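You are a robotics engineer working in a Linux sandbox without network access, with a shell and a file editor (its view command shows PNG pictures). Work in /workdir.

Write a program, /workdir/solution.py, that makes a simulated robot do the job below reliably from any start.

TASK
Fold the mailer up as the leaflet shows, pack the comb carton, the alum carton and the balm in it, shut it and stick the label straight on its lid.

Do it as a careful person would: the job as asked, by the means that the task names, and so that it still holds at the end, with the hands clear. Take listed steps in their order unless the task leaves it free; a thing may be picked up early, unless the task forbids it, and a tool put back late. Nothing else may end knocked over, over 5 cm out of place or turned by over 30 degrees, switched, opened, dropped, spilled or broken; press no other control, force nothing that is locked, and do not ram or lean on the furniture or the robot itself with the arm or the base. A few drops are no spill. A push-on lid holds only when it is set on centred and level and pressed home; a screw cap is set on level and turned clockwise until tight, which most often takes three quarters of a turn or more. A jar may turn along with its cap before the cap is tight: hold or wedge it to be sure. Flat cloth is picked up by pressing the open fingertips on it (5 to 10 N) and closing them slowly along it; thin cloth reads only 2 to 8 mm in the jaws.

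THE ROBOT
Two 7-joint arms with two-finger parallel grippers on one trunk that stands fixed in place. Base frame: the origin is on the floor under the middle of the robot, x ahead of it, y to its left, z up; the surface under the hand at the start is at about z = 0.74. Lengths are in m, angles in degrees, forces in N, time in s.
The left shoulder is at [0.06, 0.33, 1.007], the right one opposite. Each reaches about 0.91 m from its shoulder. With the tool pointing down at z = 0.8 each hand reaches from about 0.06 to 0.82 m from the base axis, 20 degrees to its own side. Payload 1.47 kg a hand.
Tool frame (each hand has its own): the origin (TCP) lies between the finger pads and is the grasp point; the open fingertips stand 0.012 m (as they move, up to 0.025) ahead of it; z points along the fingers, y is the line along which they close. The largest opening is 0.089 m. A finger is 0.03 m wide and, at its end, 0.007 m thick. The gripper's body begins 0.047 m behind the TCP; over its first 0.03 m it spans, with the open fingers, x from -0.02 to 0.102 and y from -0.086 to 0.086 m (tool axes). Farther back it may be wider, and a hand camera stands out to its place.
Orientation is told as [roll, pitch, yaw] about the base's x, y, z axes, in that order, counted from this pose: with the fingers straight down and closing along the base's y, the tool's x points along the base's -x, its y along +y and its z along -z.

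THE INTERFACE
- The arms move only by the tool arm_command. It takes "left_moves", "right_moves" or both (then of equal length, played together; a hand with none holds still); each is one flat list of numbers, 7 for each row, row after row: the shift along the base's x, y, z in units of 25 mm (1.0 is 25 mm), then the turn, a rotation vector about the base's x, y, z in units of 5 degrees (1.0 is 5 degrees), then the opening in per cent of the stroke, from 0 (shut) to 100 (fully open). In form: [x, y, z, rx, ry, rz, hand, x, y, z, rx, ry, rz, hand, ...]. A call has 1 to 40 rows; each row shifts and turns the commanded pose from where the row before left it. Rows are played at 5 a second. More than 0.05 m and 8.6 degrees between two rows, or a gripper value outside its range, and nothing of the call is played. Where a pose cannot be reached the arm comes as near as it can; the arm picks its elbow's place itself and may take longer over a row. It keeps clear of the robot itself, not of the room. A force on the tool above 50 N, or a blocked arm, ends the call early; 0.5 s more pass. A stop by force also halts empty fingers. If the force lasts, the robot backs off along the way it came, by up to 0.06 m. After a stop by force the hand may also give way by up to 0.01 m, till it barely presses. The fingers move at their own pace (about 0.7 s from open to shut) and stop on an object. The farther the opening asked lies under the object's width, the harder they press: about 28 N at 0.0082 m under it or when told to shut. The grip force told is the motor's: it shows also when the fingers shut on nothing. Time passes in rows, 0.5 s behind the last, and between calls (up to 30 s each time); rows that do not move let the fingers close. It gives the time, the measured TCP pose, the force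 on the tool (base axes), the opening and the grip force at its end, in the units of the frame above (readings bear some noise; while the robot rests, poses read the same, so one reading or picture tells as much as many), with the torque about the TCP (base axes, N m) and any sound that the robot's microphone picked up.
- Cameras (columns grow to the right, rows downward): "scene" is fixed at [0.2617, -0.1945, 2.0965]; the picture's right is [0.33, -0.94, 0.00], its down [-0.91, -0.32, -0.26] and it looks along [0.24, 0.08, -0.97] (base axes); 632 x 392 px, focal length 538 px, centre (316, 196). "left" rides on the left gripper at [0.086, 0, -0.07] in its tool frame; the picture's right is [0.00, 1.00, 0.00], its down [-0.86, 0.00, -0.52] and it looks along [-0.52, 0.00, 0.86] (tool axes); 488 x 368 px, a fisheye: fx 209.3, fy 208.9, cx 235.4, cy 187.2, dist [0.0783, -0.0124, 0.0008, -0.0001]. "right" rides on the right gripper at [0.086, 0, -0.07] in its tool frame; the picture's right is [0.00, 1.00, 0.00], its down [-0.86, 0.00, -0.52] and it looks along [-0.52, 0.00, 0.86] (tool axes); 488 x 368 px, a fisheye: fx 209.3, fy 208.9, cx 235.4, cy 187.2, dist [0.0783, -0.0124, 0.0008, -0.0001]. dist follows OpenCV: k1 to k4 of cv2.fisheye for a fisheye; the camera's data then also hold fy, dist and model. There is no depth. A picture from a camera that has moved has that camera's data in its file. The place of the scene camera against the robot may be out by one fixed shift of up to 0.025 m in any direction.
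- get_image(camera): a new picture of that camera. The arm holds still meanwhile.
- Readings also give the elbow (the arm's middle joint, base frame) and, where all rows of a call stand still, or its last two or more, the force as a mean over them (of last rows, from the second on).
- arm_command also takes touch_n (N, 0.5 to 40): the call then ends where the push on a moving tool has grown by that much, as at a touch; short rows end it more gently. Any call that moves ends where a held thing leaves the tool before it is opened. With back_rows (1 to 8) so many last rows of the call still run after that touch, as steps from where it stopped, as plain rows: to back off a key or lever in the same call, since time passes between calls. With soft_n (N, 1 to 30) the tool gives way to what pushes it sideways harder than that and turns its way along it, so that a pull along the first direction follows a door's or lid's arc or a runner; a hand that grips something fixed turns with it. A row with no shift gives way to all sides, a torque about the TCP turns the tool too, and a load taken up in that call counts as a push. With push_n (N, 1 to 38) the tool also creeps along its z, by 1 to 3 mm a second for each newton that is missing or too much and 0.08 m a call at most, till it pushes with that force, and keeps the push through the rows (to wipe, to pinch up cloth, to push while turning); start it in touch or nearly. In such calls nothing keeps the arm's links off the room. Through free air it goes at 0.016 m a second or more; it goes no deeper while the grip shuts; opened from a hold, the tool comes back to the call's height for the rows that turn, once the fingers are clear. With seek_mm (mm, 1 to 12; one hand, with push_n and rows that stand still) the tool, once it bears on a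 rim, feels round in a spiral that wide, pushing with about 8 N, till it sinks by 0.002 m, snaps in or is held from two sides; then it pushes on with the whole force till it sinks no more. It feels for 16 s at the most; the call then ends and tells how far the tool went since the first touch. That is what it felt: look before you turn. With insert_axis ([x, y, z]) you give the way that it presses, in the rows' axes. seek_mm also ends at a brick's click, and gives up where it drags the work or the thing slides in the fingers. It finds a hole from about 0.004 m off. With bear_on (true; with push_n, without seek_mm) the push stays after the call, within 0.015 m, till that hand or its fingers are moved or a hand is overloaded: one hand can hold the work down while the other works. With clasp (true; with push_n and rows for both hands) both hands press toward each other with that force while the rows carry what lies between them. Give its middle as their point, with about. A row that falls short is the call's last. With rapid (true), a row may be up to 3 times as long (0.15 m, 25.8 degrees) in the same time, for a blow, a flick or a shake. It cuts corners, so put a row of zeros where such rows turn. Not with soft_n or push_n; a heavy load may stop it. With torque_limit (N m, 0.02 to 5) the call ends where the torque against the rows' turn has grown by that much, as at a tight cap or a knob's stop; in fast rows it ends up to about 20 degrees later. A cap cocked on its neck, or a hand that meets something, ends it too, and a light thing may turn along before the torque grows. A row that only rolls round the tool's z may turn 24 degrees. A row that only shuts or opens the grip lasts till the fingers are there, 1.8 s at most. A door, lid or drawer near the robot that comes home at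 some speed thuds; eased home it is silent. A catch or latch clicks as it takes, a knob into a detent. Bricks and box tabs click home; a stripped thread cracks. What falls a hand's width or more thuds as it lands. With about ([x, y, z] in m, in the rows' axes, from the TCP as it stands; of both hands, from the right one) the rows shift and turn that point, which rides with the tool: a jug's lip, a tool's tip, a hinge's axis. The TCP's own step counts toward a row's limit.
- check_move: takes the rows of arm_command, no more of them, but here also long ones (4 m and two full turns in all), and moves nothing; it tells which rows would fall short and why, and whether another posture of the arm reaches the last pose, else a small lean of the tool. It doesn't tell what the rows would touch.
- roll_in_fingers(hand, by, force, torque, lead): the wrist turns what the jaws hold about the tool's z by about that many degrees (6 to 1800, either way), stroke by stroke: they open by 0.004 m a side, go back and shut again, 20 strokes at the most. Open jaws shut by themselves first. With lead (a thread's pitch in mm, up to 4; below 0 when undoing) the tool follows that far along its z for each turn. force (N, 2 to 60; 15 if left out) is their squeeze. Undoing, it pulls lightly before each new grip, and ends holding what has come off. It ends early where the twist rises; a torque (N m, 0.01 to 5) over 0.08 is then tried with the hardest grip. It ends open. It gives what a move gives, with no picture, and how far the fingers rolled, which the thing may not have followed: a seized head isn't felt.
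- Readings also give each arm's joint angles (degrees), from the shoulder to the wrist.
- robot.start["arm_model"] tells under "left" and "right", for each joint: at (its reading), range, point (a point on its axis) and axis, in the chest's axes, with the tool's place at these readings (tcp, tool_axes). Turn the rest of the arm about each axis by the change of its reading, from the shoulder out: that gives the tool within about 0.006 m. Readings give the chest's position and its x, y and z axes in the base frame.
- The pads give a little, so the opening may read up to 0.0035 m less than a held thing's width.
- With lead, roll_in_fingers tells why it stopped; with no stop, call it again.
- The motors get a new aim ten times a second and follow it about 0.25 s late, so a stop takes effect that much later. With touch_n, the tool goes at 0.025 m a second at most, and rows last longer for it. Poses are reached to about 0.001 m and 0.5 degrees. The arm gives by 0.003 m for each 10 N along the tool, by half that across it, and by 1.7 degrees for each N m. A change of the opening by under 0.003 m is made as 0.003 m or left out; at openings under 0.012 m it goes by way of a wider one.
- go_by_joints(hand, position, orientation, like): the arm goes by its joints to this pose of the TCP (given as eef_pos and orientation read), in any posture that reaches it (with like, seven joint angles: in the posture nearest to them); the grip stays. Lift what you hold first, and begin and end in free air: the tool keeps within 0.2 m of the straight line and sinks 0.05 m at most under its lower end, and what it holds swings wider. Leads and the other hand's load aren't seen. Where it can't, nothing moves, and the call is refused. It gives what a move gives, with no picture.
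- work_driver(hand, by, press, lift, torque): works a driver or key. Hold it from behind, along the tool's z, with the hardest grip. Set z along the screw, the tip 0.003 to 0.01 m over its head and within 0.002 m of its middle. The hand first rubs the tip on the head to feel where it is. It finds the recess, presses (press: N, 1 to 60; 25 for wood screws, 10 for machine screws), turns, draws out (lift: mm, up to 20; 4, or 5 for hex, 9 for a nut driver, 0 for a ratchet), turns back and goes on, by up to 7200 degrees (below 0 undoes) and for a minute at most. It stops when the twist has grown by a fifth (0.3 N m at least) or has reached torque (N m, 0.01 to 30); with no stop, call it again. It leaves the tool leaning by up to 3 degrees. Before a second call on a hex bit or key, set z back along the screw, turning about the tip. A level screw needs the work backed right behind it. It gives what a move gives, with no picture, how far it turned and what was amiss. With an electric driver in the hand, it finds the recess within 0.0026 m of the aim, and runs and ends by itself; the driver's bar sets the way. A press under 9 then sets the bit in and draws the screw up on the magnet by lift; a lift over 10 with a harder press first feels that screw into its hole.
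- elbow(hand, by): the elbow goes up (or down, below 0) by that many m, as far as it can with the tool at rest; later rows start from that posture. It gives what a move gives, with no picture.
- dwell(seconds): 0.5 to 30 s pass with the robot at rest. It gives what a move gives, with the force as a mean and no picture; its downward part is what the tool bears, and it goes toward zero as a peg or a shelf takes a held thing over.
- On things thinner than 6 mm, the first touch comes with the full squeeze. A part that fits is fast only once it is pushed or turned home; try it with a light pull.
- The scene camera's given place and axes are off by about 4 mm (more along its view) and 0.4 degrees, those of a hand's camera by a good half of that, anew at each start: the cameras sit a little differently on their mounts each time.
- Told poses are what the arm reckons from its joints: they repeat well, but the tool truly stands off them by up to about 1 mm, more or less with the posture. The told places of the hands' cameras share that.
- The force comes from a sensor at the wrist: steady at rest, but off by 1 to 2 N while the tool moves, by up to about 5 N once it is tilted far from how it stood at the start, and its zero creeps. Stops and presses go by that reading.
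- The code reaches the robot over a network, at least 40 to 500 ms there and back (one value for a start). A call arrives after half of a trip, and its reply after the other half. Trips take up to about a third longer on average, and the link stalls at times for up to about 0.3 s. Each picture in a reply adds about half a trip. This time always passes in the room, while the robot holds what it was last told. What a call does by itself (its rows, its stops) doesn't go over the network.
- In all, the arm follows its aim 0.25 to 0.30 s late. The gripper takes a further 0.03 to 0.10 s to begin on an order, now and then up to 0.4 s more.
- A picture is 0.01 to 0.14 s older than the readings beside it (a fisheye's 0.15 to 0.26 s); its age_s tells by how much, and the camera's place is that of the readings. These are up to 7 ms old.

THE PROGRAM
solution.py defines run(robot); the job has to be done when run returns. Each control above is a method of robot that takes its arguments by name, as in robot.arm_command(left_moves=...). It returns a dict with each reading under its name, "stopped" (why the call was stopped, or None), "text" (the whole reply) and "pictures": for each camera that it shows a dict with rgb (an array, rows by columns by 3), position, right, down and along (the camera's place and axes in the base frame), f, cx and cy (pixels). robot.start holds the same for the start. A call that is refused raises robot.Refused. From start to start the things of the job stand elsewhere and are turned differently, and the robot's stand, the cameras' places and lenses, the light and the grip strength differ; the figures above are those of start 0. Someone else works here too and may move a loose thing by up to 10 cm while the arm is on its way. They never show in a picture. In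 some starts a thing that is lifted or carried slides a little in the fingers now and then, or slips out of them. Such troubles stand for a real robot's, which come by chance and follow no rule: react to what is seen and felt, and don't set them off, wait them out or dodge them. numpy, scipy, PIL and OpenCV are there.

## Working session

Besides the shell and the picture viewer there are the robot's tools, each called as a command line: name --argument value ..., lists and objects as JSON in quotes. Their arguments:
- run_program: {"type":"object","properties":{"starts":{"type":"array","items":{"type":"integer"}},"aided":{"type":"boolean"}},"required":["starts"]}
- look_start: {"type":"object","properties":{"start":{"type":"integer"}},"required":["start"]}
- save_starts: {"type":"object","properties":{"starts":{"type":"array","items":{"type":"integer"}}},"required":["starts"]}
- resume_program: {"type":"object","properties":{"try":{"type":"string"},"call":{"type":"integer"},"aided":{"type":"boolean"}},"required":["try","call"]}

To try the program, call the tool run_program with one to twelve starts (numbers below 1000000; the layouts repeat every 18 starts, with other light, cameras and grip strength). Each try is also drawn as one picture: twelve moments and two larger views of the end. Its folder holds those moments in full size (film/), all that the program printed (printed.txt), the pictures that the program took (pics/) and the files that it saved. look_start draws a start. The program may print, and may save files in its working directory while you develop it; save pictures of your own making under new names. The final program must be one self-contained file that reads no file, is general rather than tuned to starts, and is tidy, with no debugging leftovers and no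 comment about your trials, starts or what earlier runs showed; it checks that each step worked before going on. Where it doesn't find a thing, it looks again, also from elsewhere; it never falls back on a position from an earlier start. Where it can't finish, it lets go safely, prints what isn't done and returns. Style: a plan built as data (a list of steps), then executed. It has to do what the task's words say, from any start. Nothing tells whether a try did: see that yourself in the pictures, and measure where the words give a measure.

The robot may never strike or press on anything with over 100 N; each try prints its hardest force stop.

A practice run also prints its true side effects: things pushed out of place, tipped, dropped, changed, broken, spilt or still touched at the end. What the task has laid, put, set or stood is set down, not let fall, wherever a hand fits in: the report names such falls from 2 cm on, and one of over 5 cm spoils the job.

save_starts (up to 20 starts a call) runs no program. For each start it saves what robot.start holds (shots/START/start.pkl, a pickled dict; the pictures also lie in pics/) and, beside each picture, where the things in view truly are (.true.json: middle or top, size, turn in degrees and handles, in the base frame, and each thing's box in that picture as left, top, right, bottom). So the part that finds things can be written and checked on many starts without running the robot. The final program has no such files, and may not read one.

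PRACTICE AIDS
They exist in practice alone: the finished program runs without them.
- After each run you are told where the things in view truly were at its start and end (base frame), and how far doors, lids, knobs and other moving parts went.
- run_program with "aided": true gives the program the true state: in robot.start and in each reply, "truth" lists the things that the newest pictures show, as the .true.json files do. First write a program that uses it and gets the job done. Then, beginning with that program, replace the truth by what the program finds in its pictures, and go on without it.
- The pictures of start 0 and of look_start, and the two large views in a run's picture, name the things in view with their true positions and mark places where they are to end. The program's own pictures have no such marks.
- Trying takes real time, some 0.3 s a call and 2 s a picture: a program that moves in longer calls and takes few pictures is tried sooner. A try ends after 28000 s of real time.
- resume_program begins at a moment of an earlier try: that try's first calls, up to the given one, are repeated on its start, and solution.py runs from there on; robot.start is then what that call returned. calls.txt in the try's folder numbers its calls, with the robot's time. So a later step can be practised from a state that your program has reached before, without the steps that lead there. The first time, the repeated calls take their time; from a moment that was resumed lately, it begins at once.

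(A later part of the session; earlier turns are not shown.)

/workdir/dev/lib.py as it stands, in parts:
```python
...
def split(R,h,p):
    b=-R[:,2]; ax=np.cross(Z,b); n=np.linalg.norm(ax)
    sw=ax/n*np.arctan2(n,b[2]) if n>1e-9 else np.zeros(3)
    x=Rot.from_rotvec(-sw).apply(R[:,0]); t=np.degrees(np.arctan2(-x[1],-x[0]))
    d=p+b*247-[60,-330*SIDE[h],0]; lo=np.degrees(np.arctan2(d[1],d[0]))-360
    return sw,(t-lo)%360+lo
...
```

View /workdir/runs/068_start67/film.png

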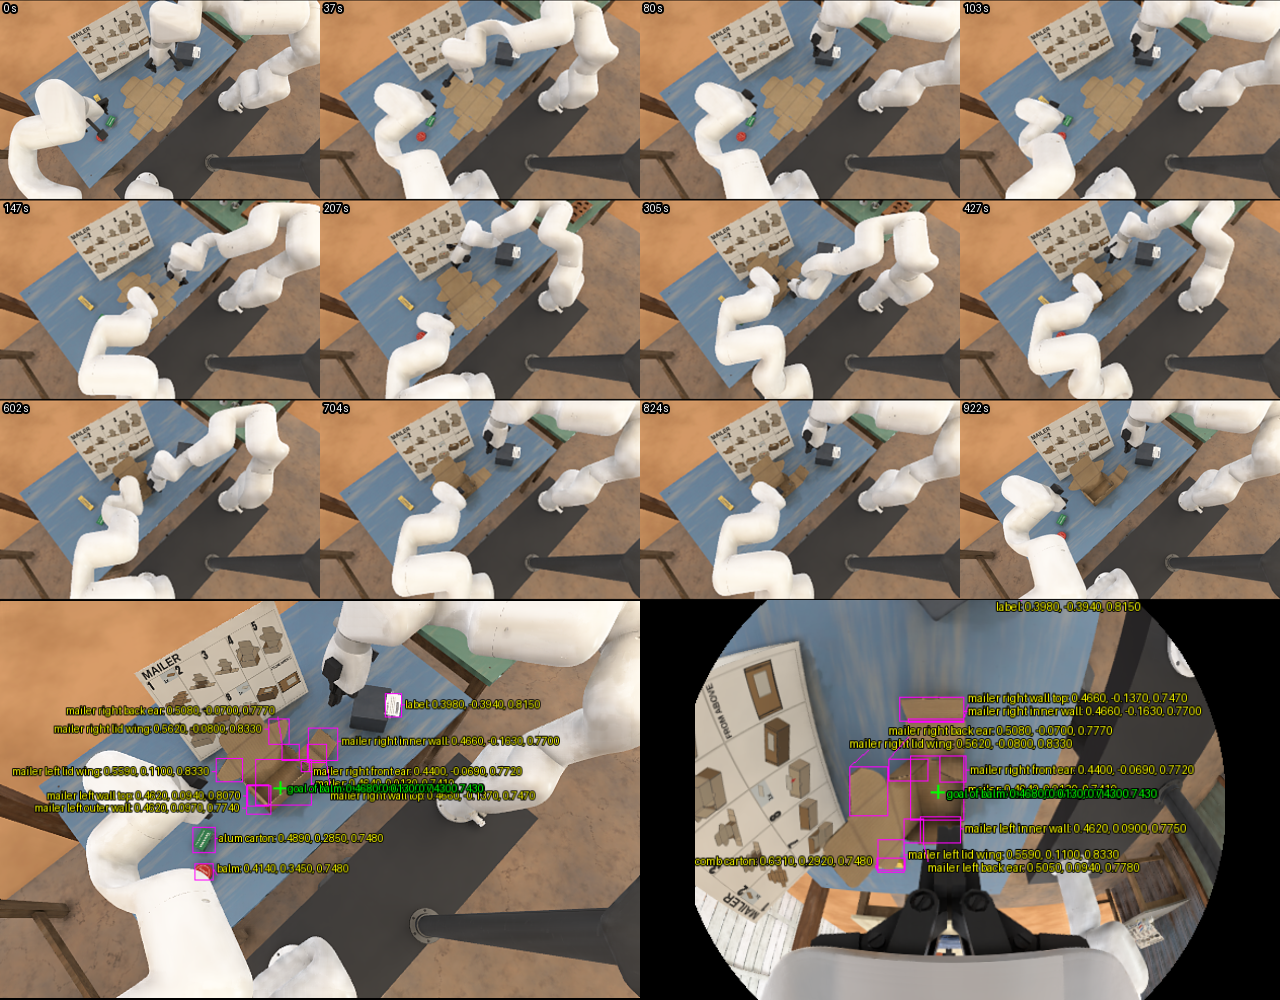

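```bash
cd /workdir/runs/068_start67; ls; ls pics | wc -l; ls pics/*.png | tail -70 | xargs -n1 basename | tr '\n' ' '; echo; cat /workdir/dev/sheet; sed -n 440,640p calls.txt | awk '{printf "%s:%s%s ", $1, substr($4,1,1), (NF>4? "[" $5 $6 $7 $8 "]":"")}'
```

```text
calls.txt
film
film.png
pics
printed.txt
solution.py
260
319_left.png 320_right.png 324_left.png 325_right.png 333_left.png 334_right.png 342_left.png 343_right.png 348_left.png 349_right.png 354_left.png 355_right.png 363_left.png 364_right.png 372_left.png 373_right.png 378_left.png 379_right.png 384_left.png 385_right.png 396_left.png 397_right.png 406_left.png 407_right.png 412_left.png 413_right.png 418_left.png 419_right.png 427_left.png 428_right.png 437_left.png 438_right.png 443_left.png 444_right.png 449_left.png 450_right.png 478_left.png 479_right.png 483_left.png 484_right.png 493_left.png 494_right.png 526_left.png 527_right.png 536_left.png 537_right.png 550_left.png 551_right.png 575_left.png 576_right.png 580_left.png 581_right.png 588_left.png 589_right.png 613_left.png 614_right.png 618_left.png 619_right.png 627_left.png 628_right.png 651_left.png 652_right.png 657_left.png 658_right.png 665_left.png 666_right.png 690_left.png 691_right.png 693_left.png 694_right.png 
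#!/usr/bin/env python
import cv2,glob,numpy as np,sys
n=int(sys.argv[1]); cols=int(sys.argv[2]); pat=sys.argv[3] if len(sys.argv)>3 else '*t'; sc=float(sys.argv[4]) if len(sys.argv)>4 else 1
d=sorted(glob.glob('/workdir/runs/*'))[-1]; f=sorted(glob.glob(f'{d}/pics/{pat}.png'))[-n:]; print([x.split('/')[-1] for x in f])
I=[cv2.resize(cv2.imread(x),(int(488*sc),int(368*sc)),interpolation=cv2.INTER_CUBIC) for x in f]; I+=[I[0]*0]*(-len(I)%cols)
cv2.imwrite('/tmp/a.png',np.vstack([np.hstack(I[i:i+cols]) for i in range(0,len(I),cols)]))
440:a 441:a 442:a 443:a 444:a 445:d 446:g 447:g 448:g 449:a 450:a 451:a 452:a 453:a 454:a 455:a 456:a 457:a 458:a 459:a 460:a 461:a 462:a 463:a 464:a 465:a 466:a 467:a 468:a 469:a 470:a 471:a 472:a 473:a 474:a 475:g 476:a 477:d 478:g 479:g 480:a 481:a 482:a 483:g 484:a 485:g 486:a 487:d 488:g 489:g 490:a 491:a 492:a 493:a 494:a 495:a 496:a 497:a 498:a 499:a 500:d 501:g 502:g 503:g 504:a 505:a 506:a 507:a 508:a 509:a 510:a 511:a 512:a 513:a 514:a 515:a 516:a 517:a 518:a 519:g 520:a 521:a 522:g 523:a 524:d 525:g 526:g 527:g 528:a 529:d 530:g 531:g 532:a 533:a 534:a 535:a 536:a 537:d 538:g 539:g 540:g 541:a 542:a 543:a 544:a 545:a 546:a 547:a 548:a 549:a 550:a 551:a 552:a 553:a 554:a 555:a 556:g 557:a 558:a 559:g 560:a 561:d 562:g 563:g 564:g 565:a 566:d 567:g 568:g 569:a 570:a 571:a 572:a 573:a 574:d 575:g 576:g 577:g 578:a 579:a 580:a 581:a 582:a 583:a 584:a 585:a 586:a 587:a 588:a 589:a 590:a 591:a 592:a 593:g 594:a 595:a 596:g 597:a 598:d 599:g 600:g 601:g 602:a 603:d 604:g 605:g 606:a 607:a 608:a 609:a 610:a 611:d 612:g 613:g 614:g 615:a 616:a 617:a 618:a 619:a 620:a 621:a 622:a 623:a 624:a 625:a 626:a 627:a 628:a 629:a 630:g 631:a 632:a 633:g 634:a 635:d 636:g 637:g 638:d 639:g 640:g 
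```

```bash
cd /workdir/dev && cat > pics <<'EOF'
#!/usr/bin/env python
"""pics RUN cols scale name..."""
import cv2,glob,numpy as np,sys
d=glob.glob(f'/workdir/runs/{sys.argv[1]}*')[0]; cols=int(sys.argv[2]); sc=float(sys.argv[3]); f=[x for p in sys.argv[4:] for x in sorted(glob.glob(f'{d}/{p}*.png' if '/' in p else f'{d}/pics/{p}*.png'))]
I=[cv2.putText(cv2.resize(cv2.imread(x),(int(488*sc),int(368*sc)),interpolation=cv2.INTER_CUBIC),x.split('/')[-1][:-4],(5,18),0,.55,(0,255,255),2) for x in f]; I+=[I[0]*0]*(-len(I)%cols)
cv2.imwrite('/tmp/a.png',np.vstack([np.hstack(I[i:i+cols]) for i in range(0,len(I),cols)]))
EOF
chmod +x pics; ./pics 068_start67 4 0.8 478 479 483 484 493 494 526 527 536 537 550 551 575 576 588 589; sed -n 436,530p ../runs/068_start67/calls.txt | awk '{printf "%s:%s:%s ", $1, $2, substr($4,1,3)}'; ls ../runs/068_start67/film
```

```text
436:622.4:dwe 437:622.5:get 438:622.6:get 439:626.8:arm 440:628.2:arm 441:633.8:arm 442:634.6:arm 443:635.4:arm 444:636.2:arm 445:637.3:dwe 446:637.3:get 447:637.5:get 448:641.6:go_ 449:643.0:arm 450:644.4:arm 451:645.6:arm 452:647.2:arm 453:651.0:arm 454:654.1:arm 455:656.7:arm 456:659.7:arm 457:660.5:arm 458:662.1:arm 459:663.5:arm 460:664.5:arm 461:665.5:arm 462:666.5:arm 463:667.5:arm 464:668.5:arm 465:669.5:arm 466:670.5:arm 467:671.9:arm 468:673.2:arm 469:674.0:arm 470:674.8:arm 471:675.6:arm 472:676.4:arm 473:677.4:arm 474:678.8:arm 475:681.2:go_ 476:682.0:arm 477:683.1:dwe 478:683.1:get 479:683.2:get 480:685.1:arm 481:686.3:arm 482:687.7:arm 483:690.0:go_ 484:692.1:arm 485:694.5:go_ 486:696.7:arm 487:697.8:dwe 488:697.8:get 489:698.0:get 490:702.2:arm 491:703.6:arm 492:704.6:arm 493:705.4:arm 494:706.2:arm 495:707.0:arm 496:707.8:arm 497:708.7:arm 498:709.5:arm 499:710.4:arm 500:711.4:dwe 501:711.5:get 502:711.6:get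 503:715.9:go_ 504:717.1:arm 505:718.9:arm 506:720.2:arm 507:721.9:arm 508:725.3:arm 509:727.6:arm 510:730.2:arm 511:733.4:arm 512:734.4:arm 513:735.8:arm 514:737.2:arm 515:738.2:arm 516:739.6:arm 517:740.6:arm 518:742.1:arm 519:744.4:go_ 520:746.0:arm 521:747.2:arm 522:749.4:go_ 523:750.8:arm 524:751.8:dwe 525:751.9:get 526:752.0:get 527:755.2:go_ 528:756.6:arm 529:757.7:dwe 530:757.8:get 00_0s.png
01_37s.png
02_80s.png
03_103s.png
04_147s.png
05_207s.png
06_305s.png
07_427s.png
08_602s.png
09_704s.png
10_824s.png
11_922s.png
```

View /tmp/a.png

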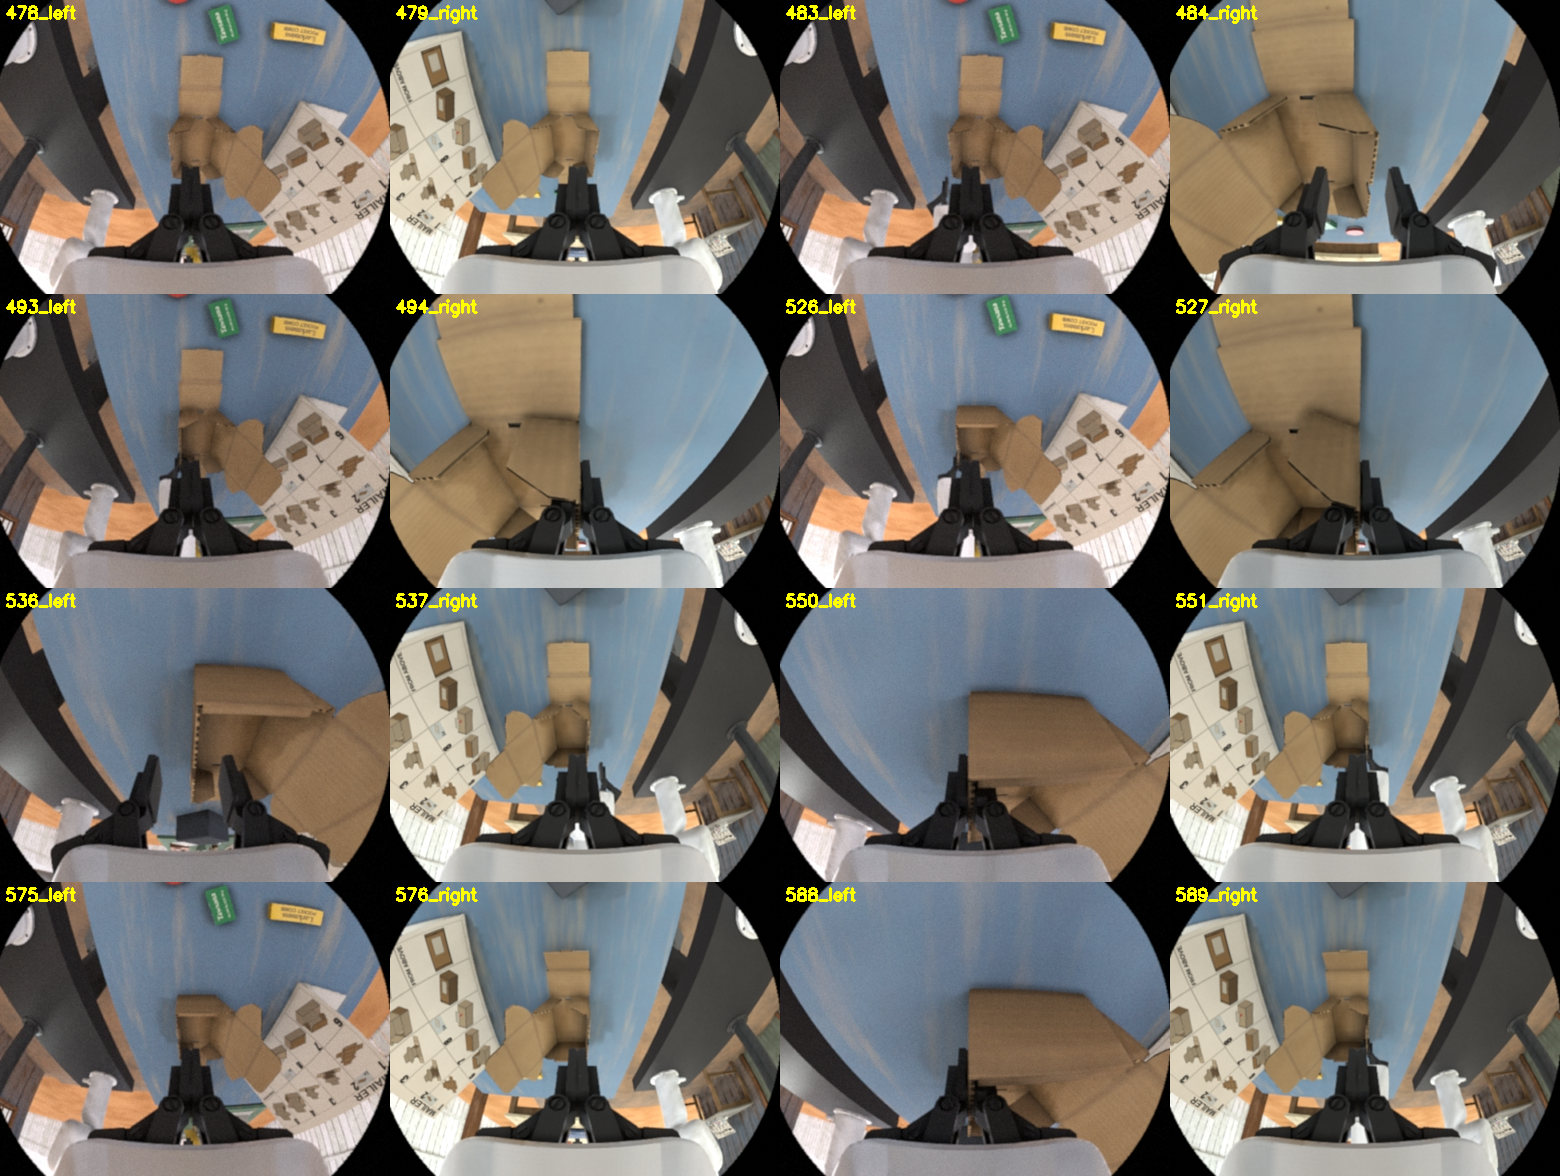

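```bash
cd /workdir/dev; ls ../runs/068_start60/pics/*.png | tail -32 | xargs -n1 basename | tr '\n' ' '; tail -85 ../runs/068_start60/calls.txt | awk '{printf "%s:%s:%s ", $1, $2, substr($4,1,3)}'; ./pics 068_start60 4 0.8 $(ls ../runs/068_start60/pics/*.png | tail -20 | head -12| xargs -n1 basename | cut -c1-3)
```

```text
492_left.png 493_right.png 502_left.png 503_right.png 510_left.png 511_right.png 541_left.png 542_right.png 556_left.png 557_right.png 562_left.png 563_right.png 571_left.png 572_right.png 577_left.png 592_left.png 604_left.png 614_left.png 615_right.png 622_left.png 624_right.png 629_left.png 635_left.png 636_right.png 641_left.png 648_left.png 649_right.png 654_left.png 660_left.png 661_right.png 663_left.png 664_right.png 525:822.2:get 526:825.1:arm 527:826.4:arm 528:827.3:arm 529:828.5:arm 530:829.4:arm 531:830.4:arm 532:832.4:arm 533:837.0:arm 534:838.6:arm 535:840.5:arm 536:841.4:arm 537:842.5:arm 538:844.5:arm 539:845.7:dwe 540:845.9:get 541:847.5:arm 542:848.8:arm 543:850.3:arm 544:851.7:arm 545:853.3:go_ 546:854.2:arm 547:857.0:arm 548:859.3:go_ 549:861.2:arm 550:862.5:dwe 551:862.6:get 552:865.0:arm 553:866.4:arm 554:867.3:arm 555:868.4:arm 556:869.3:arm 557:870.3:arm 558:879.0:arm 559:880.8:arm 560:882.0:dwe 561:882.2:get 562:882.5:get 563:886.1:arm 564:887.3:arm 565:888.6:arm 566:894.2:go_ 567:895.1:arm 568:896.3:dwe 569:896.5:get 570:896.8:get 571:901.1:arm 572:907.1:go_ 573:908.8:arm 574:910.0:dwe 575:910.2:get 576:912.6:arm 577:914.3:arm 578:920.2:go_ 579:921.6:arm 580:922.8:dwe 581:923.0:get 582:923.4:get 583:928.2:arm 584:934.3:go_ 585:936.0:arm 586:937.2:dwe 587:937.4:get 588:941.1:arm 589:942.6:arm 590:948.6:go_ 591:949.6:arm 592:950.9:dwe 593:951.1:get 594:951.4:get 595:954.3:arm 596:960.0:go_ 597:961.7:arm 598:962.9:dwe 599:963.1:get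 600:966.8:arm 601:968.3:arm 602:974.0:go_ 603:975.5:arm 604:976.7:dwe 605:976.9:get 606:977.2:get 607:979.3:dwe 608:979.5:get 609:979.9:get 
```

View /tmp/a.png

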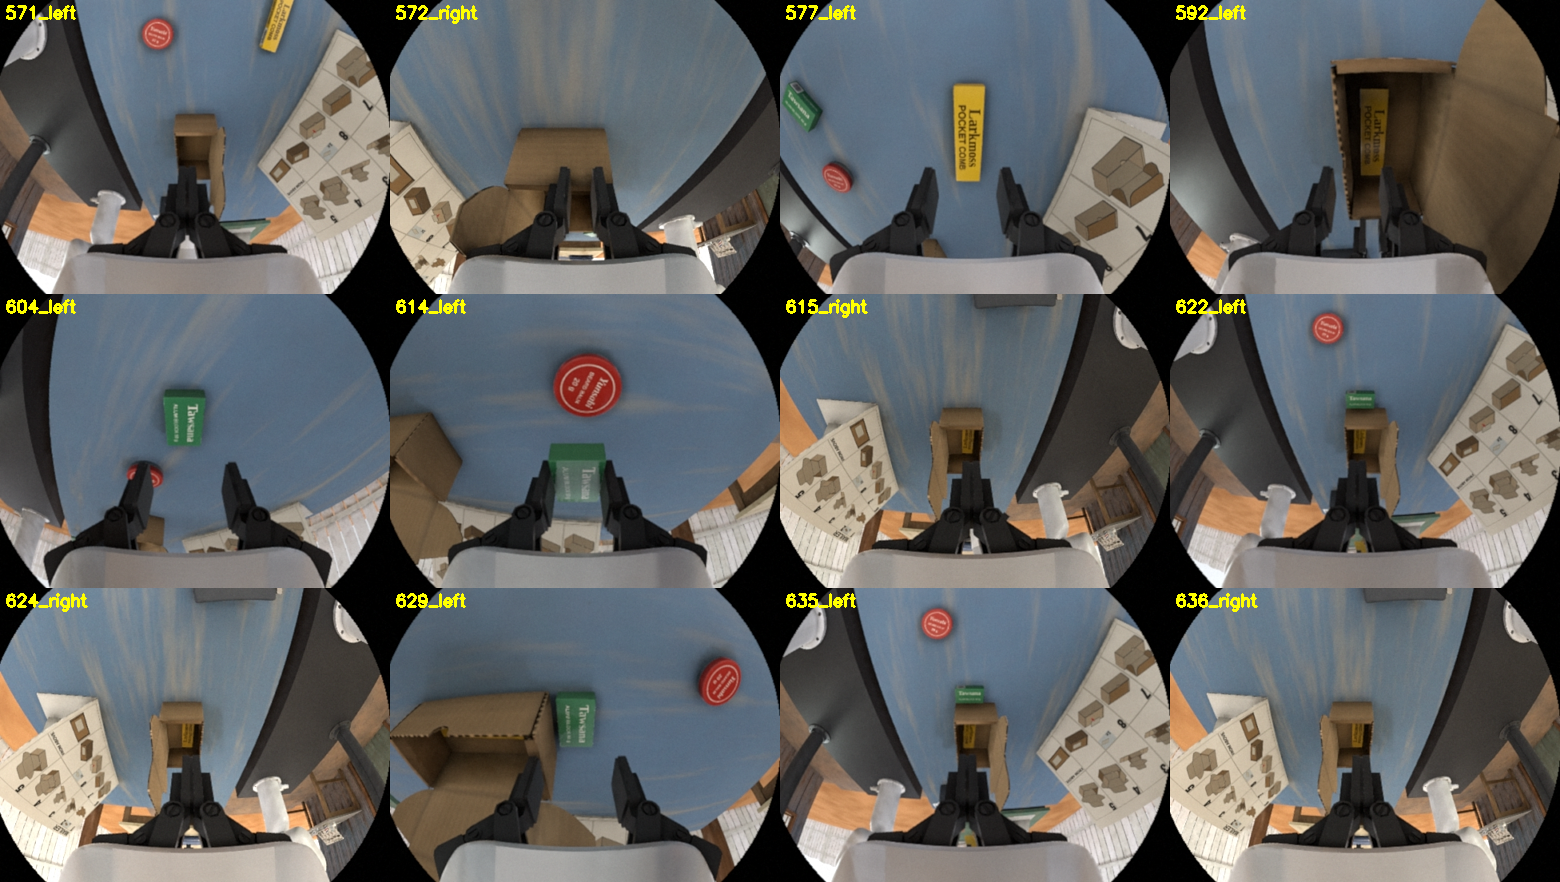

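```bash
cd /workdir/dev; wc -l src/*.py; ls /workdir; ls /workdir/dev; md5sum /workdir/solution.py
```

```text
  180 src/p0_geometry.py
  110 src/p1_shapes.py
  174 src/p2_vision.py
  121 src/p3_room.py
  226 src/p4_motion.py
  156 src/p5_job.py
  177 src/p6_prepare.py
  265 src/p7_fold.py
  128 src/p8_pack.py
  211 src/p9_close.py
   94 src/pz_plan.py
 1842 total
__pycache__
dev
pics
runs
shots
solution.py
start0
brief
cam.py
chk.py
dv.py
ed.py
geo.py
last
lib.py
mk
mock.py
mock_extra.py
old
pics
py
s
sheet
src
st1.py
st2.py
st3.py
st4.py
st5.py
st6.py
st7.py
wrap.py
d056318a4bd1e8bb3b8c3168746a7f81  /workdir/solution.py
```

```bash
cd /workdir/dev; cat src/p0_geometry.py src/p1_shapes.py
```

```text
"""Fold a flat mailer into a box, pack three goods in it, shut it and label it.

Lengths are in mm and angles in degrees. The mailer's own frame has its origin on
the table under the middle of its floor: u runs to the right along the walls, v
toward the lid and z up. A side is -1 (left) or +1 (right), for hands and panels.
"""
import re
from contextlib import suppress
from copy import copy
from typing import Callable, NamedTuple

import cv2
import numpy as np
from scipy.optimize import least_squares
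from scipy.spatial.transform import Rotation

LEFT, RIGHT = SIDES = (-1, 1)
X, Y, Z = np.eye(3)
TABLE = 740.0                        # height of the table in the base frame
CARD = 3.0                           # thickness of the mailer's board
FLOOR_V = 43.5                       # half depth of its floor
WALL_TOP = 68.2                      # height of its double side walls
LID_TOP = 66.5                       # and of its shut lid
DOWN = np.diag([-1.0, 1.0, -1.0])    # tool axes at orientation [0, 0, 0]


class Trouble(Exception):
    """Something did not go as planned; the step may be tried again."""


def need(condition, complaint):
    if not condition:
        raise Trouble(complaint)


# ---------------------------------------------------------------- geometry

def sin(angle):
    return np.sin(np.radians(angle))


def cos(angle):
    return np.cos(np.radians(angle))


def wrap(angle):
    return (angle + 180) % 360 - 180


def bearing(vector):
    return np.degrees(np.arctan2(vector[1], vector[0]))


def heading(angle):
    return np.array([cos(angle), sin(angle), 0.0])


def unit(vector):
    vector = np.asarray(vector, float)
    return vector / np.maximum(np.linalg.norm(vector, axis=-1, keepdims=True), 1e-12)


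def rot(axis, angle):
    x, y, z = unit(axis)
    k = np.array([[0, -z, y], [z, 0, -x], [-y, x, 0]])
    return np.eye(3) + sin(angle) * k + (1 - cos(angle)) * k @ k


def turned(spin):
    return rot(spin, np.linalg.norm(spin))


def span(first, last, step=5):
    return np.linspace(first, last, int(abs(last - first) / step) + 2)


def ramp(x, *knots):
    """Piecewise linear function through the (x, y) knots."""
    return np.interp(x, *zip(*knots))


class Pose(NamedTuple):
    """A hand's tool centre point, its axes (as columns) and its opening."""
    p: np.ndarray
    R: np.ndarray
    w: float

    def plus(self, shift):
        return self._replace(p=self.p + shift)

    def opened(self, w):
        return self._replace(w=w)


def between(start, end):
    """The shift and the rotation vector that lead from one pose to another."""
    return end.p - start.p, Rotation.from_matrix(end.R @ start.R.T).as_rotvec(degrees=True)


class Frame:
    """A frame that lies on the table."""

    def __init__(self, x, y, yaw):
        self.origin, self.yaw, self.R = np.array([x, y, TABLE]), yaw, rot(Z, yaw)

    def point(self, local):
        return self.origin + np.asarray(local, float) @ self.R.T

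    def local(self, point):
        return (point - self.origin) @ self.R

    def __call__(self, pose):
        return Pose(self.point(pose.p), self.R @ pose.R, pose.w)

    def relative(self, pose):
        return Pose(self.local(pose.p), self.R.T @ pose.R, pose.w)


class Crease:
    """A fold line through `origin`; its panel runs `out` at angle 0 and folds toward `up`."""

    def __init__(self, origin, out, up=Z):
        self.origin, self.out, self.up = np.array(origin, float), unit(out), unit(up)
        self.axis = np.cross(self.out, self.up)

    def along(self, angle):
        return cos(angle) * self.out + sin(angle) * self.up

    def inward(self, angle):
        return cos(angle) * self.up - sin(angle) * self.out

    def at(self, angle, radius, outside=CARD / 2):
        """A point beside the panel, on its outer face unless told otherwise."""
        return self.origin + radius * self.along(angle) - outside * self.inward(angle)

    def swing(self, angle, point):
        return self.origin + rot(self.axis, angle) @ (point - self.origin)

    def carry(self, angle, pose):
        return Pose(self.swing(angle, pose.p), rot(self.axis, angle) @ pose.R, pose.w)


def tool(back, camera):
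    """Tool axes from the direction fingertips-to-wrist and the side that the camera is on."""
    z = -unit(back)
    x = unit(camera - z * (z @ camera))
    return np.array([x, np.cross(z, x), z]).T


def leaning(angle, toward, camera):
    return tool(cos(angle) * Z + sin(angle) * toward, camera)


def slanted(side, outward, frontward, camera):
    """A tool whose wrist lies out to one side of the mailer and toward its front."""
    return turned([frontward, side * outward, 0]) @ tool(Z, camera)


def fingers_ahead(w):
    """How far the fingertips stand ahead of the tool centre point at this opening."""
    return np.sqrt(55 ** 2 - (w / 2 - 9) ** 2) - 29.9


def tips_at(point, R, w=0.0, spot=(0, 0, 0)):
    """The pose that puts a spot of the fingertips (tool axes, from their middle) at a point."""
    return Pose(np.asarray(point, float) - R @ (np.asarray(spot) + fingers_ahead(w) * Z), R, w)


def leading_corner(R, w, direction):
    """The spot of the fingertips that comes first when they move in this direction."""
    return np.clip(30 * (direction @ R), -1, 1) * [15, w / 2 + 7, 0]


def blade(R, point, normal):
    """The pose in which the shut fingers just touch a plane from behind."""
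    corners = np.array([[x, y, z] for x in (-15, 15)
                        for y, z in ((-7, 0), (7, 0), (-13, -11), (13, -11))])
    return tips_at(point - normal * (corners @ R.T @ normal).max(), R)


# ---------------------------------------------------------------- shapes

class Panel(NamedTuple):
    """A convex flat piece; it hinges on its parent `crease` mm from the origin along `out`."""
    outline: list
    parent: object = None
    out: np.ndarray = X
    crease: float = 0.0


def mailer_panels():
    def across(half):
        return half + [(-u, v) for u, v in half[::-1]]

    def strip(u0, v0, u1, v1):
        return [(u0, -v0), (u1, -v1), (u1, v1), (u0, v0)]

    ear = [(80, 47), (116, 47), (118.5, 50), (118.5, 92), (95, 107), (80, 107)]
    wing = [(72.2, 112), (90, 115), (103, 122), (116, 133), (128, 148), (128, 167), (72.2, 187)]
    panels = {
        "floor": Panel(across([(83.2, -FLOOR_V), (83.2, FLOOR_V)])),
        "front": Panel(across([(80, -FLOOR_V), (80, -110)]), "floor", -Y, FLOOR_V),
        "back": Panel(across([(80, FLOOR_V), (80, 108.6)]), "floor", Y, FLOOR_V),
        "lid": Panel(across([(73, 108.6), (73, 193)]), "back", Y, 108.6),
        "flap": Panel(across([(68, 192.1), (68, 236), (62, 248), (50, 253)]), "lid", Y, 192.1),
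    }
    for s in SIDES:
        for name, outline, parent, crease in (
                ("front ear", [(u, -v) for u, v in ear], "front", 80),
                ("back ear", ear, "back", 80),
                ("wing", wing, "lid", 72.2),
                ("outer", strip(83.2, 45, 148.2, 45), "floor", 83.2),
                ("top", strip(148.2, 41.5, 155.2, 41.5), ("outer", s), 148.2),
                ("inner", strip(155.2, 41.5, 218.5, 38.3), ("top", s), 155.2)):
            panels[name, s] = Panel([(s * u, v) for u, v in outline], parent, s * X, crease)
    return panels


class Shape:
    """Hinged panels. A state is a dict of "x", "y", "yaw", "z" and each panel's fold."""

    def __init__(self, panels, thickness, spacing):
        self.panels, self.thickness = panels, thickness
        self.faces, self.middles, rims = [], [], []
        for index, panel in enumerate(panels.values()):
            corners = np.array([(u, v, 0) for u, v in panel.outline], float)
            middle = corners.mean(0) + thickness / 2 * Z
            faces = [(*Z, thickness), (*-Z, 0)]
            for a, b in zip(corners, np.roll(corners, 1, 0)):
                tangent = unit(b - a)
                normal = np.cross(tangent, Z)
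                normal *= np.sign(normal @ (a - middle))
                faces.append((*normal, normal @ a))
                count = max(1, round(np.linalg.norm(b - a) / spacing))
                rims += [(index, *(a + (b - a) * (k + 0.5) / count + z * Z), *tangent)
                         for k in range(count) for z in (0, thickness)]
            self.faces.append(np.array(faces))
            self.middles.append(middle)
        rims = np.array(rims)
        self.owner, self.rim, self.tangent = rims[:, 0].astype(int), rims[:, 1:4], rims[:, 4:]

    def placed(self, state):
        """Each panel's rotation and shift in the base frame."""
        frames = {None: (rot(Z, state["yaw"]),
                         np.array([state["x"], state["y"], TABLE + state.get("z", 0)]))}
        for name, panel in self.panels.items():
            R, t = frames[panel.parent]
            if state.get(name):
                fold = rot((panel.out[1], -panel.out[0], 0), state[name])
                hinge = panel.out * panel.crease + self.thickness / 2 * Z
                R, t = R @ fold, t + R @ (hinge - fold @ hinge)
            frames[name] = R, t
        return [np.array([frames[name][k] for name in self.panels]) for k in (0, 1)]

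    def points(self, state, which=slice(None)):
        R, t = self.placed(state)
        owner = self.owner[which]
        return np.einsum("nij,nj->ni", R[owner], self.rim[which]) + t[owner]

    def hit(self, placed, eye, rays):
        """Which of the rays from the eye meet a panel."""
        met = np.zeros(len(rays), bool)
        for R, t, faces in zip(*placed, self.faces):
            normals = faces[:, :3] @ R.T
            rate = rays @ normals.T + 1e-12
            reach = (faces[:, 3] - normals @ (eye - t)) / rate
            enter = np.where(rate < 0, reach, 0).max(1)
            met |= enter < np.where(rate > 0, reach, np.inf).min(1)
        return met

    def contour(self, state, view, everywhere=False):
        """The rim points on the silhouette: their indices, places, tangents and outward normals."""
        R, t = placed = self.placed(state)
        points = self.points(state)
        tangents = np.einsum("nij,nj->ni", R[self.owner], self.tangent)
        middles = (np.einsum("nij,nj->ni", R, self.middles) + t)[self.owner]
        rays = unit(points - view.eye)
        outward = unit(np.cross(tangents, rays))
        outward *= np.sign((outward * (points - middles)).sum(1))[:, None]
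        keep = np.flatnonzero(view.shows(view.project(points)) | everywhere)
        for pixels in (0.01, 1.5, 3):
            beside = rays[keep] + outward[keep] * pixels / view.f[0]
            keep = keep[~self.hit(placed, view.eye, beside)]
        return keep, points[keep], tangents[keep], outward[keep]


MAILER = Shape(mailer_panels(), CARD, 6)
LABEL = Shape({"label": Panel([(-38, -22), (38, -22), (38, 22), (-38, 22)])}, 0.1, 3)
```

```bash
cd /workdir/dev; cat src/p2_vision.py src/p3_room.py
```

```text
# ---------------------------------------------------------------- vision

TABLE_COLOUR = np.array([113.0, 140.0, 167.0])


class Camera:
    """What is learned about a camera: its colour gains and how it sits on its mount."""

    def __init__(self, rgb):
        pixels = cv2.blur(rgb, (5, 5))[::3, ::3].reshape(-1, 3).astype(float)
        pixels = pixels[pixels.sum(1) > 200]
        warmth = (pixels[:, 0] - pixels[:, 2]) / pixels.sum(1)
        table = np.median(pixels[warmth < np.percentile(warmth, 5) + 0.04], axis=0)
        self.gains = (TABLE_COLOUR / table).astype(np.float32)
        self.mount = np.zeros(6)    # shift and turn, in the camera's own axes


class View:
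    """One picture and the geometry of the hand camera that took it."""

    def __init__(self, picture, camera):
        self.camera = camera
        self.told_eye = 1000 * np.array(picture["position"])
        self.axes = np.array([picture[name] for name in ("right", "down", "along")])
        self.f = np.array([picture["f"], picture["fy"]])
        self.centre = np.array([picture["cx"], picture["cy"]])
        self.fisheye = picture["dist"]
        rgb = cv2.GaussianBlur(picture["rgb"] * camera.gains, (0, 0), 0.6)
        r, g, b = (rgb / (rgb.sum(2, keepdims=True) + 15)).transpose(2, 0, 1)
        table = (b - r > 0.08) & (g - r > 0.04)
        self.rgb = rgb * (TABLE_COLOUR[1] / np.median(rgb[table, 1]) if table.any() else 1)
        streaks = (b - r > 0.008) & (abs(self.rgb[..., 1] - 138) < 25)
        self.images = {name: image.astype(np.float32) for name, image in {
            "card": (r - b) / 0.12,                     # +1 on card, -1 on the table
            "white": (self.rgb.min(2) - 165) / 40,      # +1 on the label, -1 on all else
            "table": cv2.medianBlur(np.uint8(table | streaks), 5),
            "dark": (self.rgb[..., 1] < 118) & (b - r > 0) & (b - r < 0.1),
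            "yellow": (g - b > 0.095) & (g > 0.338) & (r > 0.35),
            "green": (g - b > 0.03) & (g - r > 0.06),
            "red": r - g > 0.13,
        }.items()}

    @property
    def eye(self):
        return self.told_eye + self.camera.mount[:3] @ self.axes

    def swung(self, crease, angle):
        """The same picture, had the world and the camera been turned about a crease."""
        view = copy(self)
        view.told_eye, view.axes = crease.swing(angle, self.told_eye), self.axes @ rot(crease.axis, angle).T
        return view

    def project(self, points):
        ray = (points - self.eye) @ self.axes.T
        ray = ray + np.cross(np.radians(self.camera.mount[3:]), ray)
        off_axis = np.maximum(np.hypot(ray[..., 0], ray[..., 1]), 1e-9)
        angle = np.minimum(np.arctan2(off_axis, ray[..., 2]), 1.5)
        radius = angle * np.polyval([*self.fisheye[::-1], 1], angle ** 2)
        return self.centre + self.f * ray[..., :2] * (radius / off_axis)[..., None]

    def shows(self, pixels):
        inside = ((pixels > 4) & (pixels < np.array(self.rgb.shape[1::-1]) - 5)).all(-1)
        return inside & (np.linalg.norm(pixels - self.centre, axis=-1) < 1.12 * self.f[0])

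    def sample(self, image, pixels):
        """The image's values at a 2-D array of pixels; zero where the picture shows nothing."""
        values = cv2.remap(self.images[image], pixels.astype(np.float32), None, cv2.INTER_LINEAR)
        values[~self.shows(pixels)] = 0
        return values


class Edges(NamedTuple):
    """Rim points of a shape, with the pixels at which a view shows them and the normals there."""
    view: View
    rim: np.ndarray
    pixels: np.ndarray
    normals: np.ndarray

    def errors(self, shape, state):
        return ((self.view.project(shape.points(state, self.rim)) - self.pixels)
                * self.normals).sum(1)


def find_edges(shape, state, view, reach, image="card"):
    """Seek, up to `reach` pixels across the silhouette, where the image falls from +1 to -1."""
    rim, points, tangents, outward = shape.contour(state, view)
    pixels = view.project(points)
    if not len(rim):
        return Edges(view, rim, pixels, pixels)
    normals = unit(view.project(points + tangents) - pixels)[:, ::-1] * [1, -1]
    normals *= np.sign(((view.project(points + outward) - pixels) * normals).sum(1))[:, None]
    steps = np.arange(-reach - 3, reach + 4)
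    q = view.sample(image, pixels[:, None] + steps[:, None] * normals[:, None])
    inner, outer = (q[:, :-5] + q[:, 1:-4]) / 2, (q[:, 4:-1] + q[:, 5:]) / 2
    before, after, level = q[:, 2:-3], q[:, 3:-2], (inner + outer) / 2
    falls = (inner > 0.4) & (outer < -0.45) & (before >= level) & (after < level)
    offsets = np.where(falls, steps[2:-3] + (before - level) / np.abs(before - after + 1e-6), 999)
    offset = offsets[np.arange(len(rim)), np.abs(offsets).argmin(1)]
    found = np.abs(offset) <= reach
    return Edges(view, rim[found], (pixels + offset[:, None] * normals)[found], normals[found])


def fit(shape, state, views, slack, cameras=(), image="card", reaches=(10, 6, 4, 3, 2)):
    """Fit the state's entries named in `slack` (how far each may be off) to the views.

    The mounts of the given cameras are fitted too.
    """
    state, names = dict(state), list(slack)

    def put(values):
        state.update(zip(names, values))
        for camera, mount in zip(cameras, values[len(names):].reshape(-1, 6)):
            camera.mount = mount

    def errors(values):
        put(values)
        return np.concatenate([e.errors(shape, state) for e in edges])

    prior = np.concatenate([[state.get(name, 0.0) for name in names], np.zeros(6 * len(cameras))])
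    spread = np.array([*slack.values(), *[3, 3, 3, 0.3, 0.3, 0.3] * len(cameras)])
    values = prior
    for reach in reaches:
        edges = [find_edges(shape, state, view, reach, image) for view in views]
        error = errors(values)
        slopes = np.array([(errors(values + 0.01 * step) - error) / 0.01
                           for step in np.diag(spread)]).T
        change = np.zeros(len(values))
        for _ in range(4):
            weights = 1 / (1 + ((error + slopes @ change) / (0.2 * reach)) ** 2)
            stiffness = slopes.T @ (slopes * weights[:, None]) + np.eye(len(values))
            change = -np.linalg.solve(stiffness,
                                      slopes.T @ (weights * error) + (values - prior) / spread)
        values = values + change * spread
        put(values)
    return state


def agreement(shape, state, views, image="card"):
    """How many rim points the views confirm, and at how many they show bare table instead."""
    confirmed = denied = 0
    for view in views:
        confirmed += len(find_edges(shape, state, view, 2, image).rim)
        _, points, _, outward = shape.contour(state, view)
        if len(points):
            depth = np.linalg.norm(points - view.eye, axis=1, keepdims=True) / view.f[0]
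            within = view.project(points - outward * depth * np.array([1, 3])[:, None, None])
            denied += (view.sample(image, within).max(0) < -0.6).sum()
    return confirmed, denied


def search(shape, state, views, radius, turn, step, image="card"):
    """The best place for the shape on a level grid around the state."""
    shifts = np.arange(-radius, radius + 1, step)
    shifts = np.array([(x, y, 0) for x in shifts for y in shifts])
    origin = np.array([state["x"], state["y"], TABLE])
    extent = np.linalg.norm((shape.points(state) - origin)[:, :2], axis=1).max()
    probes = []
    for view in views:
        _, points, _, outward = shape.contour(state, view, everywhere=True)
        some = slice(None, None, len(points) // 50 + 1)
        probes.append((view, points[some] - origin, step * outward[some]))
    best = (-np.inf, state)
    for angle in span(-turn, turn, np.degrees(2 * step / extent)):
        R, score = rot(Z, angle).T, np.zeros(len(shifts))
        for view, points, outward in probes:
            for sign in (1, -1):
                pixels = view.project(origin + shifts[:, None] + (points - sign * outward) @ R)
                score += sign * view.sample(image, pixels).clip(-1, 1).sum(1)
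        x, y, _ = origin + shifts[score.argmax()]
        if score.max() > best[0]:
            best = (score.max(), {**state, "x": x, "y": y, "yaw": wrap(state["yaw"] + angle)})
    return best[1]


# ---------------------------------------------------------------- things on the table

class Good(NamedTuple):
    name: str
    colour: str
    length: float
    width: float
    place: tuple    # where its middle is let go in the box (u, v, z)

    def top(self, frame):
        """Points all over its top, when it lies in this frame."""
        return frame.point([(u, v, GOOD_HEIGHT) for u in span(-self.length, self.length, 14) / 2
                            for v in span(-self.width, self.width, 14) / 2])


GOOD_HEIGHT = 16.0
COMB = Good("comb carton", "yellow", 110, 28, (0, -13, 23))
ALUM = Good("alum carton", "green", 60, 36, (-27, -3, 28))
BALM = Good("balm", "red", 53, 53, (27, -5, 28))
GOODS = (COMB, ALUM, BALM)
FEEDER_TOP = 75.0
FEEDER_OUTLINE = [(s * u, v, 0) for s in SIDES for u, v in ((38, -22), (60, 0), (60, 120))]


class Grid:
    """Level cells around a point, for looking at the table from straight above."""

    def __init__(self, x, y, half_x, half_y, cell):
        self.corner, self.cell = np.array([x - half_x, y - half_y]), cell
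        self.xy = self.corner + cell * np.indices(
            (int(2 * half_x / cell), int(2 * half_y / cell))).transpose(1, 2, 0)

    def seen(self, views, image, z):
        """Each view's image at the cells, were they at this height above the table."""
        points = np.dstack([self.xy, np.full(self.xy.shape[:2], TABLE + z)])
        return np.array([view.sample(image, view.project(points)) for view in views])

    def index(self, points):
        index = np.rint((points[..., :2] - self.corner) / self.cell).astype(int)
        return np.clip(index, 0, np.array(self.xy.shape[:2]) - 1)

    def at(self, values, points):
        index = self.index(points)
        return values[index[..., 0], index[..., 1]]

    def hull(self, points):
        """Which cells lie within the convex hull of the points."""
        corners = cv2.convexHull(self.index(points)[:, ::-1].astype(np.int32))
        return cv2.fillConvexPoly(np.zeros(self.xy.shape[:2], np.uint8), corners, 1) > 0

    def depth(self, mask):
        """How far each cell lies inside the mask."""
        return self.cell * cv2.distanceTransform(np.uint8(mask), cv2.DIST_L2, 5).clip(0, 999)

    def distance(self, mask):
        """How far each cell lies from the mask; negative within it."""
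        return self.depth(~mask) - self.depth(mask)

    def distance_from(self, outlines):
        return self.distance(np.any([self.hull(outline) for outline in outlines], 0))

    def closed(self, mask, radius):
        return self.depth(self.depth(~mask) <= radius) > radius

    @staticmethod
    def blobs(mask):
        count, labels = cv2.connectedComponents(np.uint8(mask))
        return sorted((labels == k for k in range(1, count)), key=np.sum, reverse=True)


class Room:
    """Where the table is, and how far each spot is from the tall things that stand on it."""

    def __init__(self, views, blank, feeder):
        grid = self.grid = Grid(550, 0, 450, 750, 4)
        bare = grid.seen(views, "table", 0).max(0) > 0.5
        points = MAILER.points(blank)
        card = np.any([grid.hull(points[MAILER.owner == k]) for k in range(len(MAILER.panels))], 0)
        free = grid.closed(bare | card, 12)
        self.inside = -grid.distance(grid.hull(grid.xy[grid.blobs(free)[0] & bare]))
        blocked = (self.inside > 12) & ~free
        tall = [blob for blob in grid.blobs(blocked) if grid.depth(blob).max() > 42]
        tall.append(grid.hull(feeder.point(FEEDER_OUTLINE)))
        self.clear = grid.distance(np.any(tall, 0))


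def find_good(good, views, room):
    """The frame of a good, its x along its length, from the view that shows most of it."""
    grid, found = Grid(550, 100, 400, 600, 2), []
    on_table = room.grid.at(room.inside, grid.xy) > 0
    for view, image in zip(views, grid.seen(views, good.colour, GOOD_HEIGHT - 3)):
        for blob in grid.blobs(grid.closed((image > 0.5) & on_table, 6))[:3]:
            (x, y), (a, b), angle = cv2.minAreaRect(grid.xy[blob].astype(np.float32))
            misfit = abs(max(a, b) - good.length) + abs(min(a, b) - good.width)
            if min(a, b) > good.width - 8 and max(a, b) > good.length - 10 and misfit < 45:
                far = np.linalg.norm(view.eye - (x, y, TABLE))
                found.append((misfit + far / 30, Frame(x, y, angle + 90 * (b > a))))
    return min(found, key=lambda entry: entry[0])[1] if found else None


def find_label(views, near, radius, turn, z):
    """The frame of a level label, x along its length, if it is seen near this frame."""
    state = dict(x=near.origin[0], y=near.origin[1], yaw=near.yaw, z=z)
    state = search(LABEL, state, views, radius, turn, 6 if radius > 50 else 3, "white")
    state = fit(LABEL, state, views, dict(x=8, y=8, yaw=15), image="white")
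    if agreement(LABEL, state, views, "white")[0] < 40:
        return None
    return Frame(state["x"], state["y"], state["yaw"])


def find_feeder(views, x, y, radius):
    """The frame of the label on its feeder, y pointing toward the feeder."""
    label = find_label(views, Frame(x, y, 0), radius, 90, FEEDER_TOP)
    for turn in (0, 180) if label else ():
        frame = Frame(*label.origin[:2], wrap(label.yaw + turn))
        spots = frame.point([[(u, v, FEEDER_TOP) for u in (-40, 0, 40) for v in (40, 60, 80, 100)]])
        if np.max([view.sample("dark", view.project(spots)).mean() for view in views]) > 0.6:
            return frame
    return None
```

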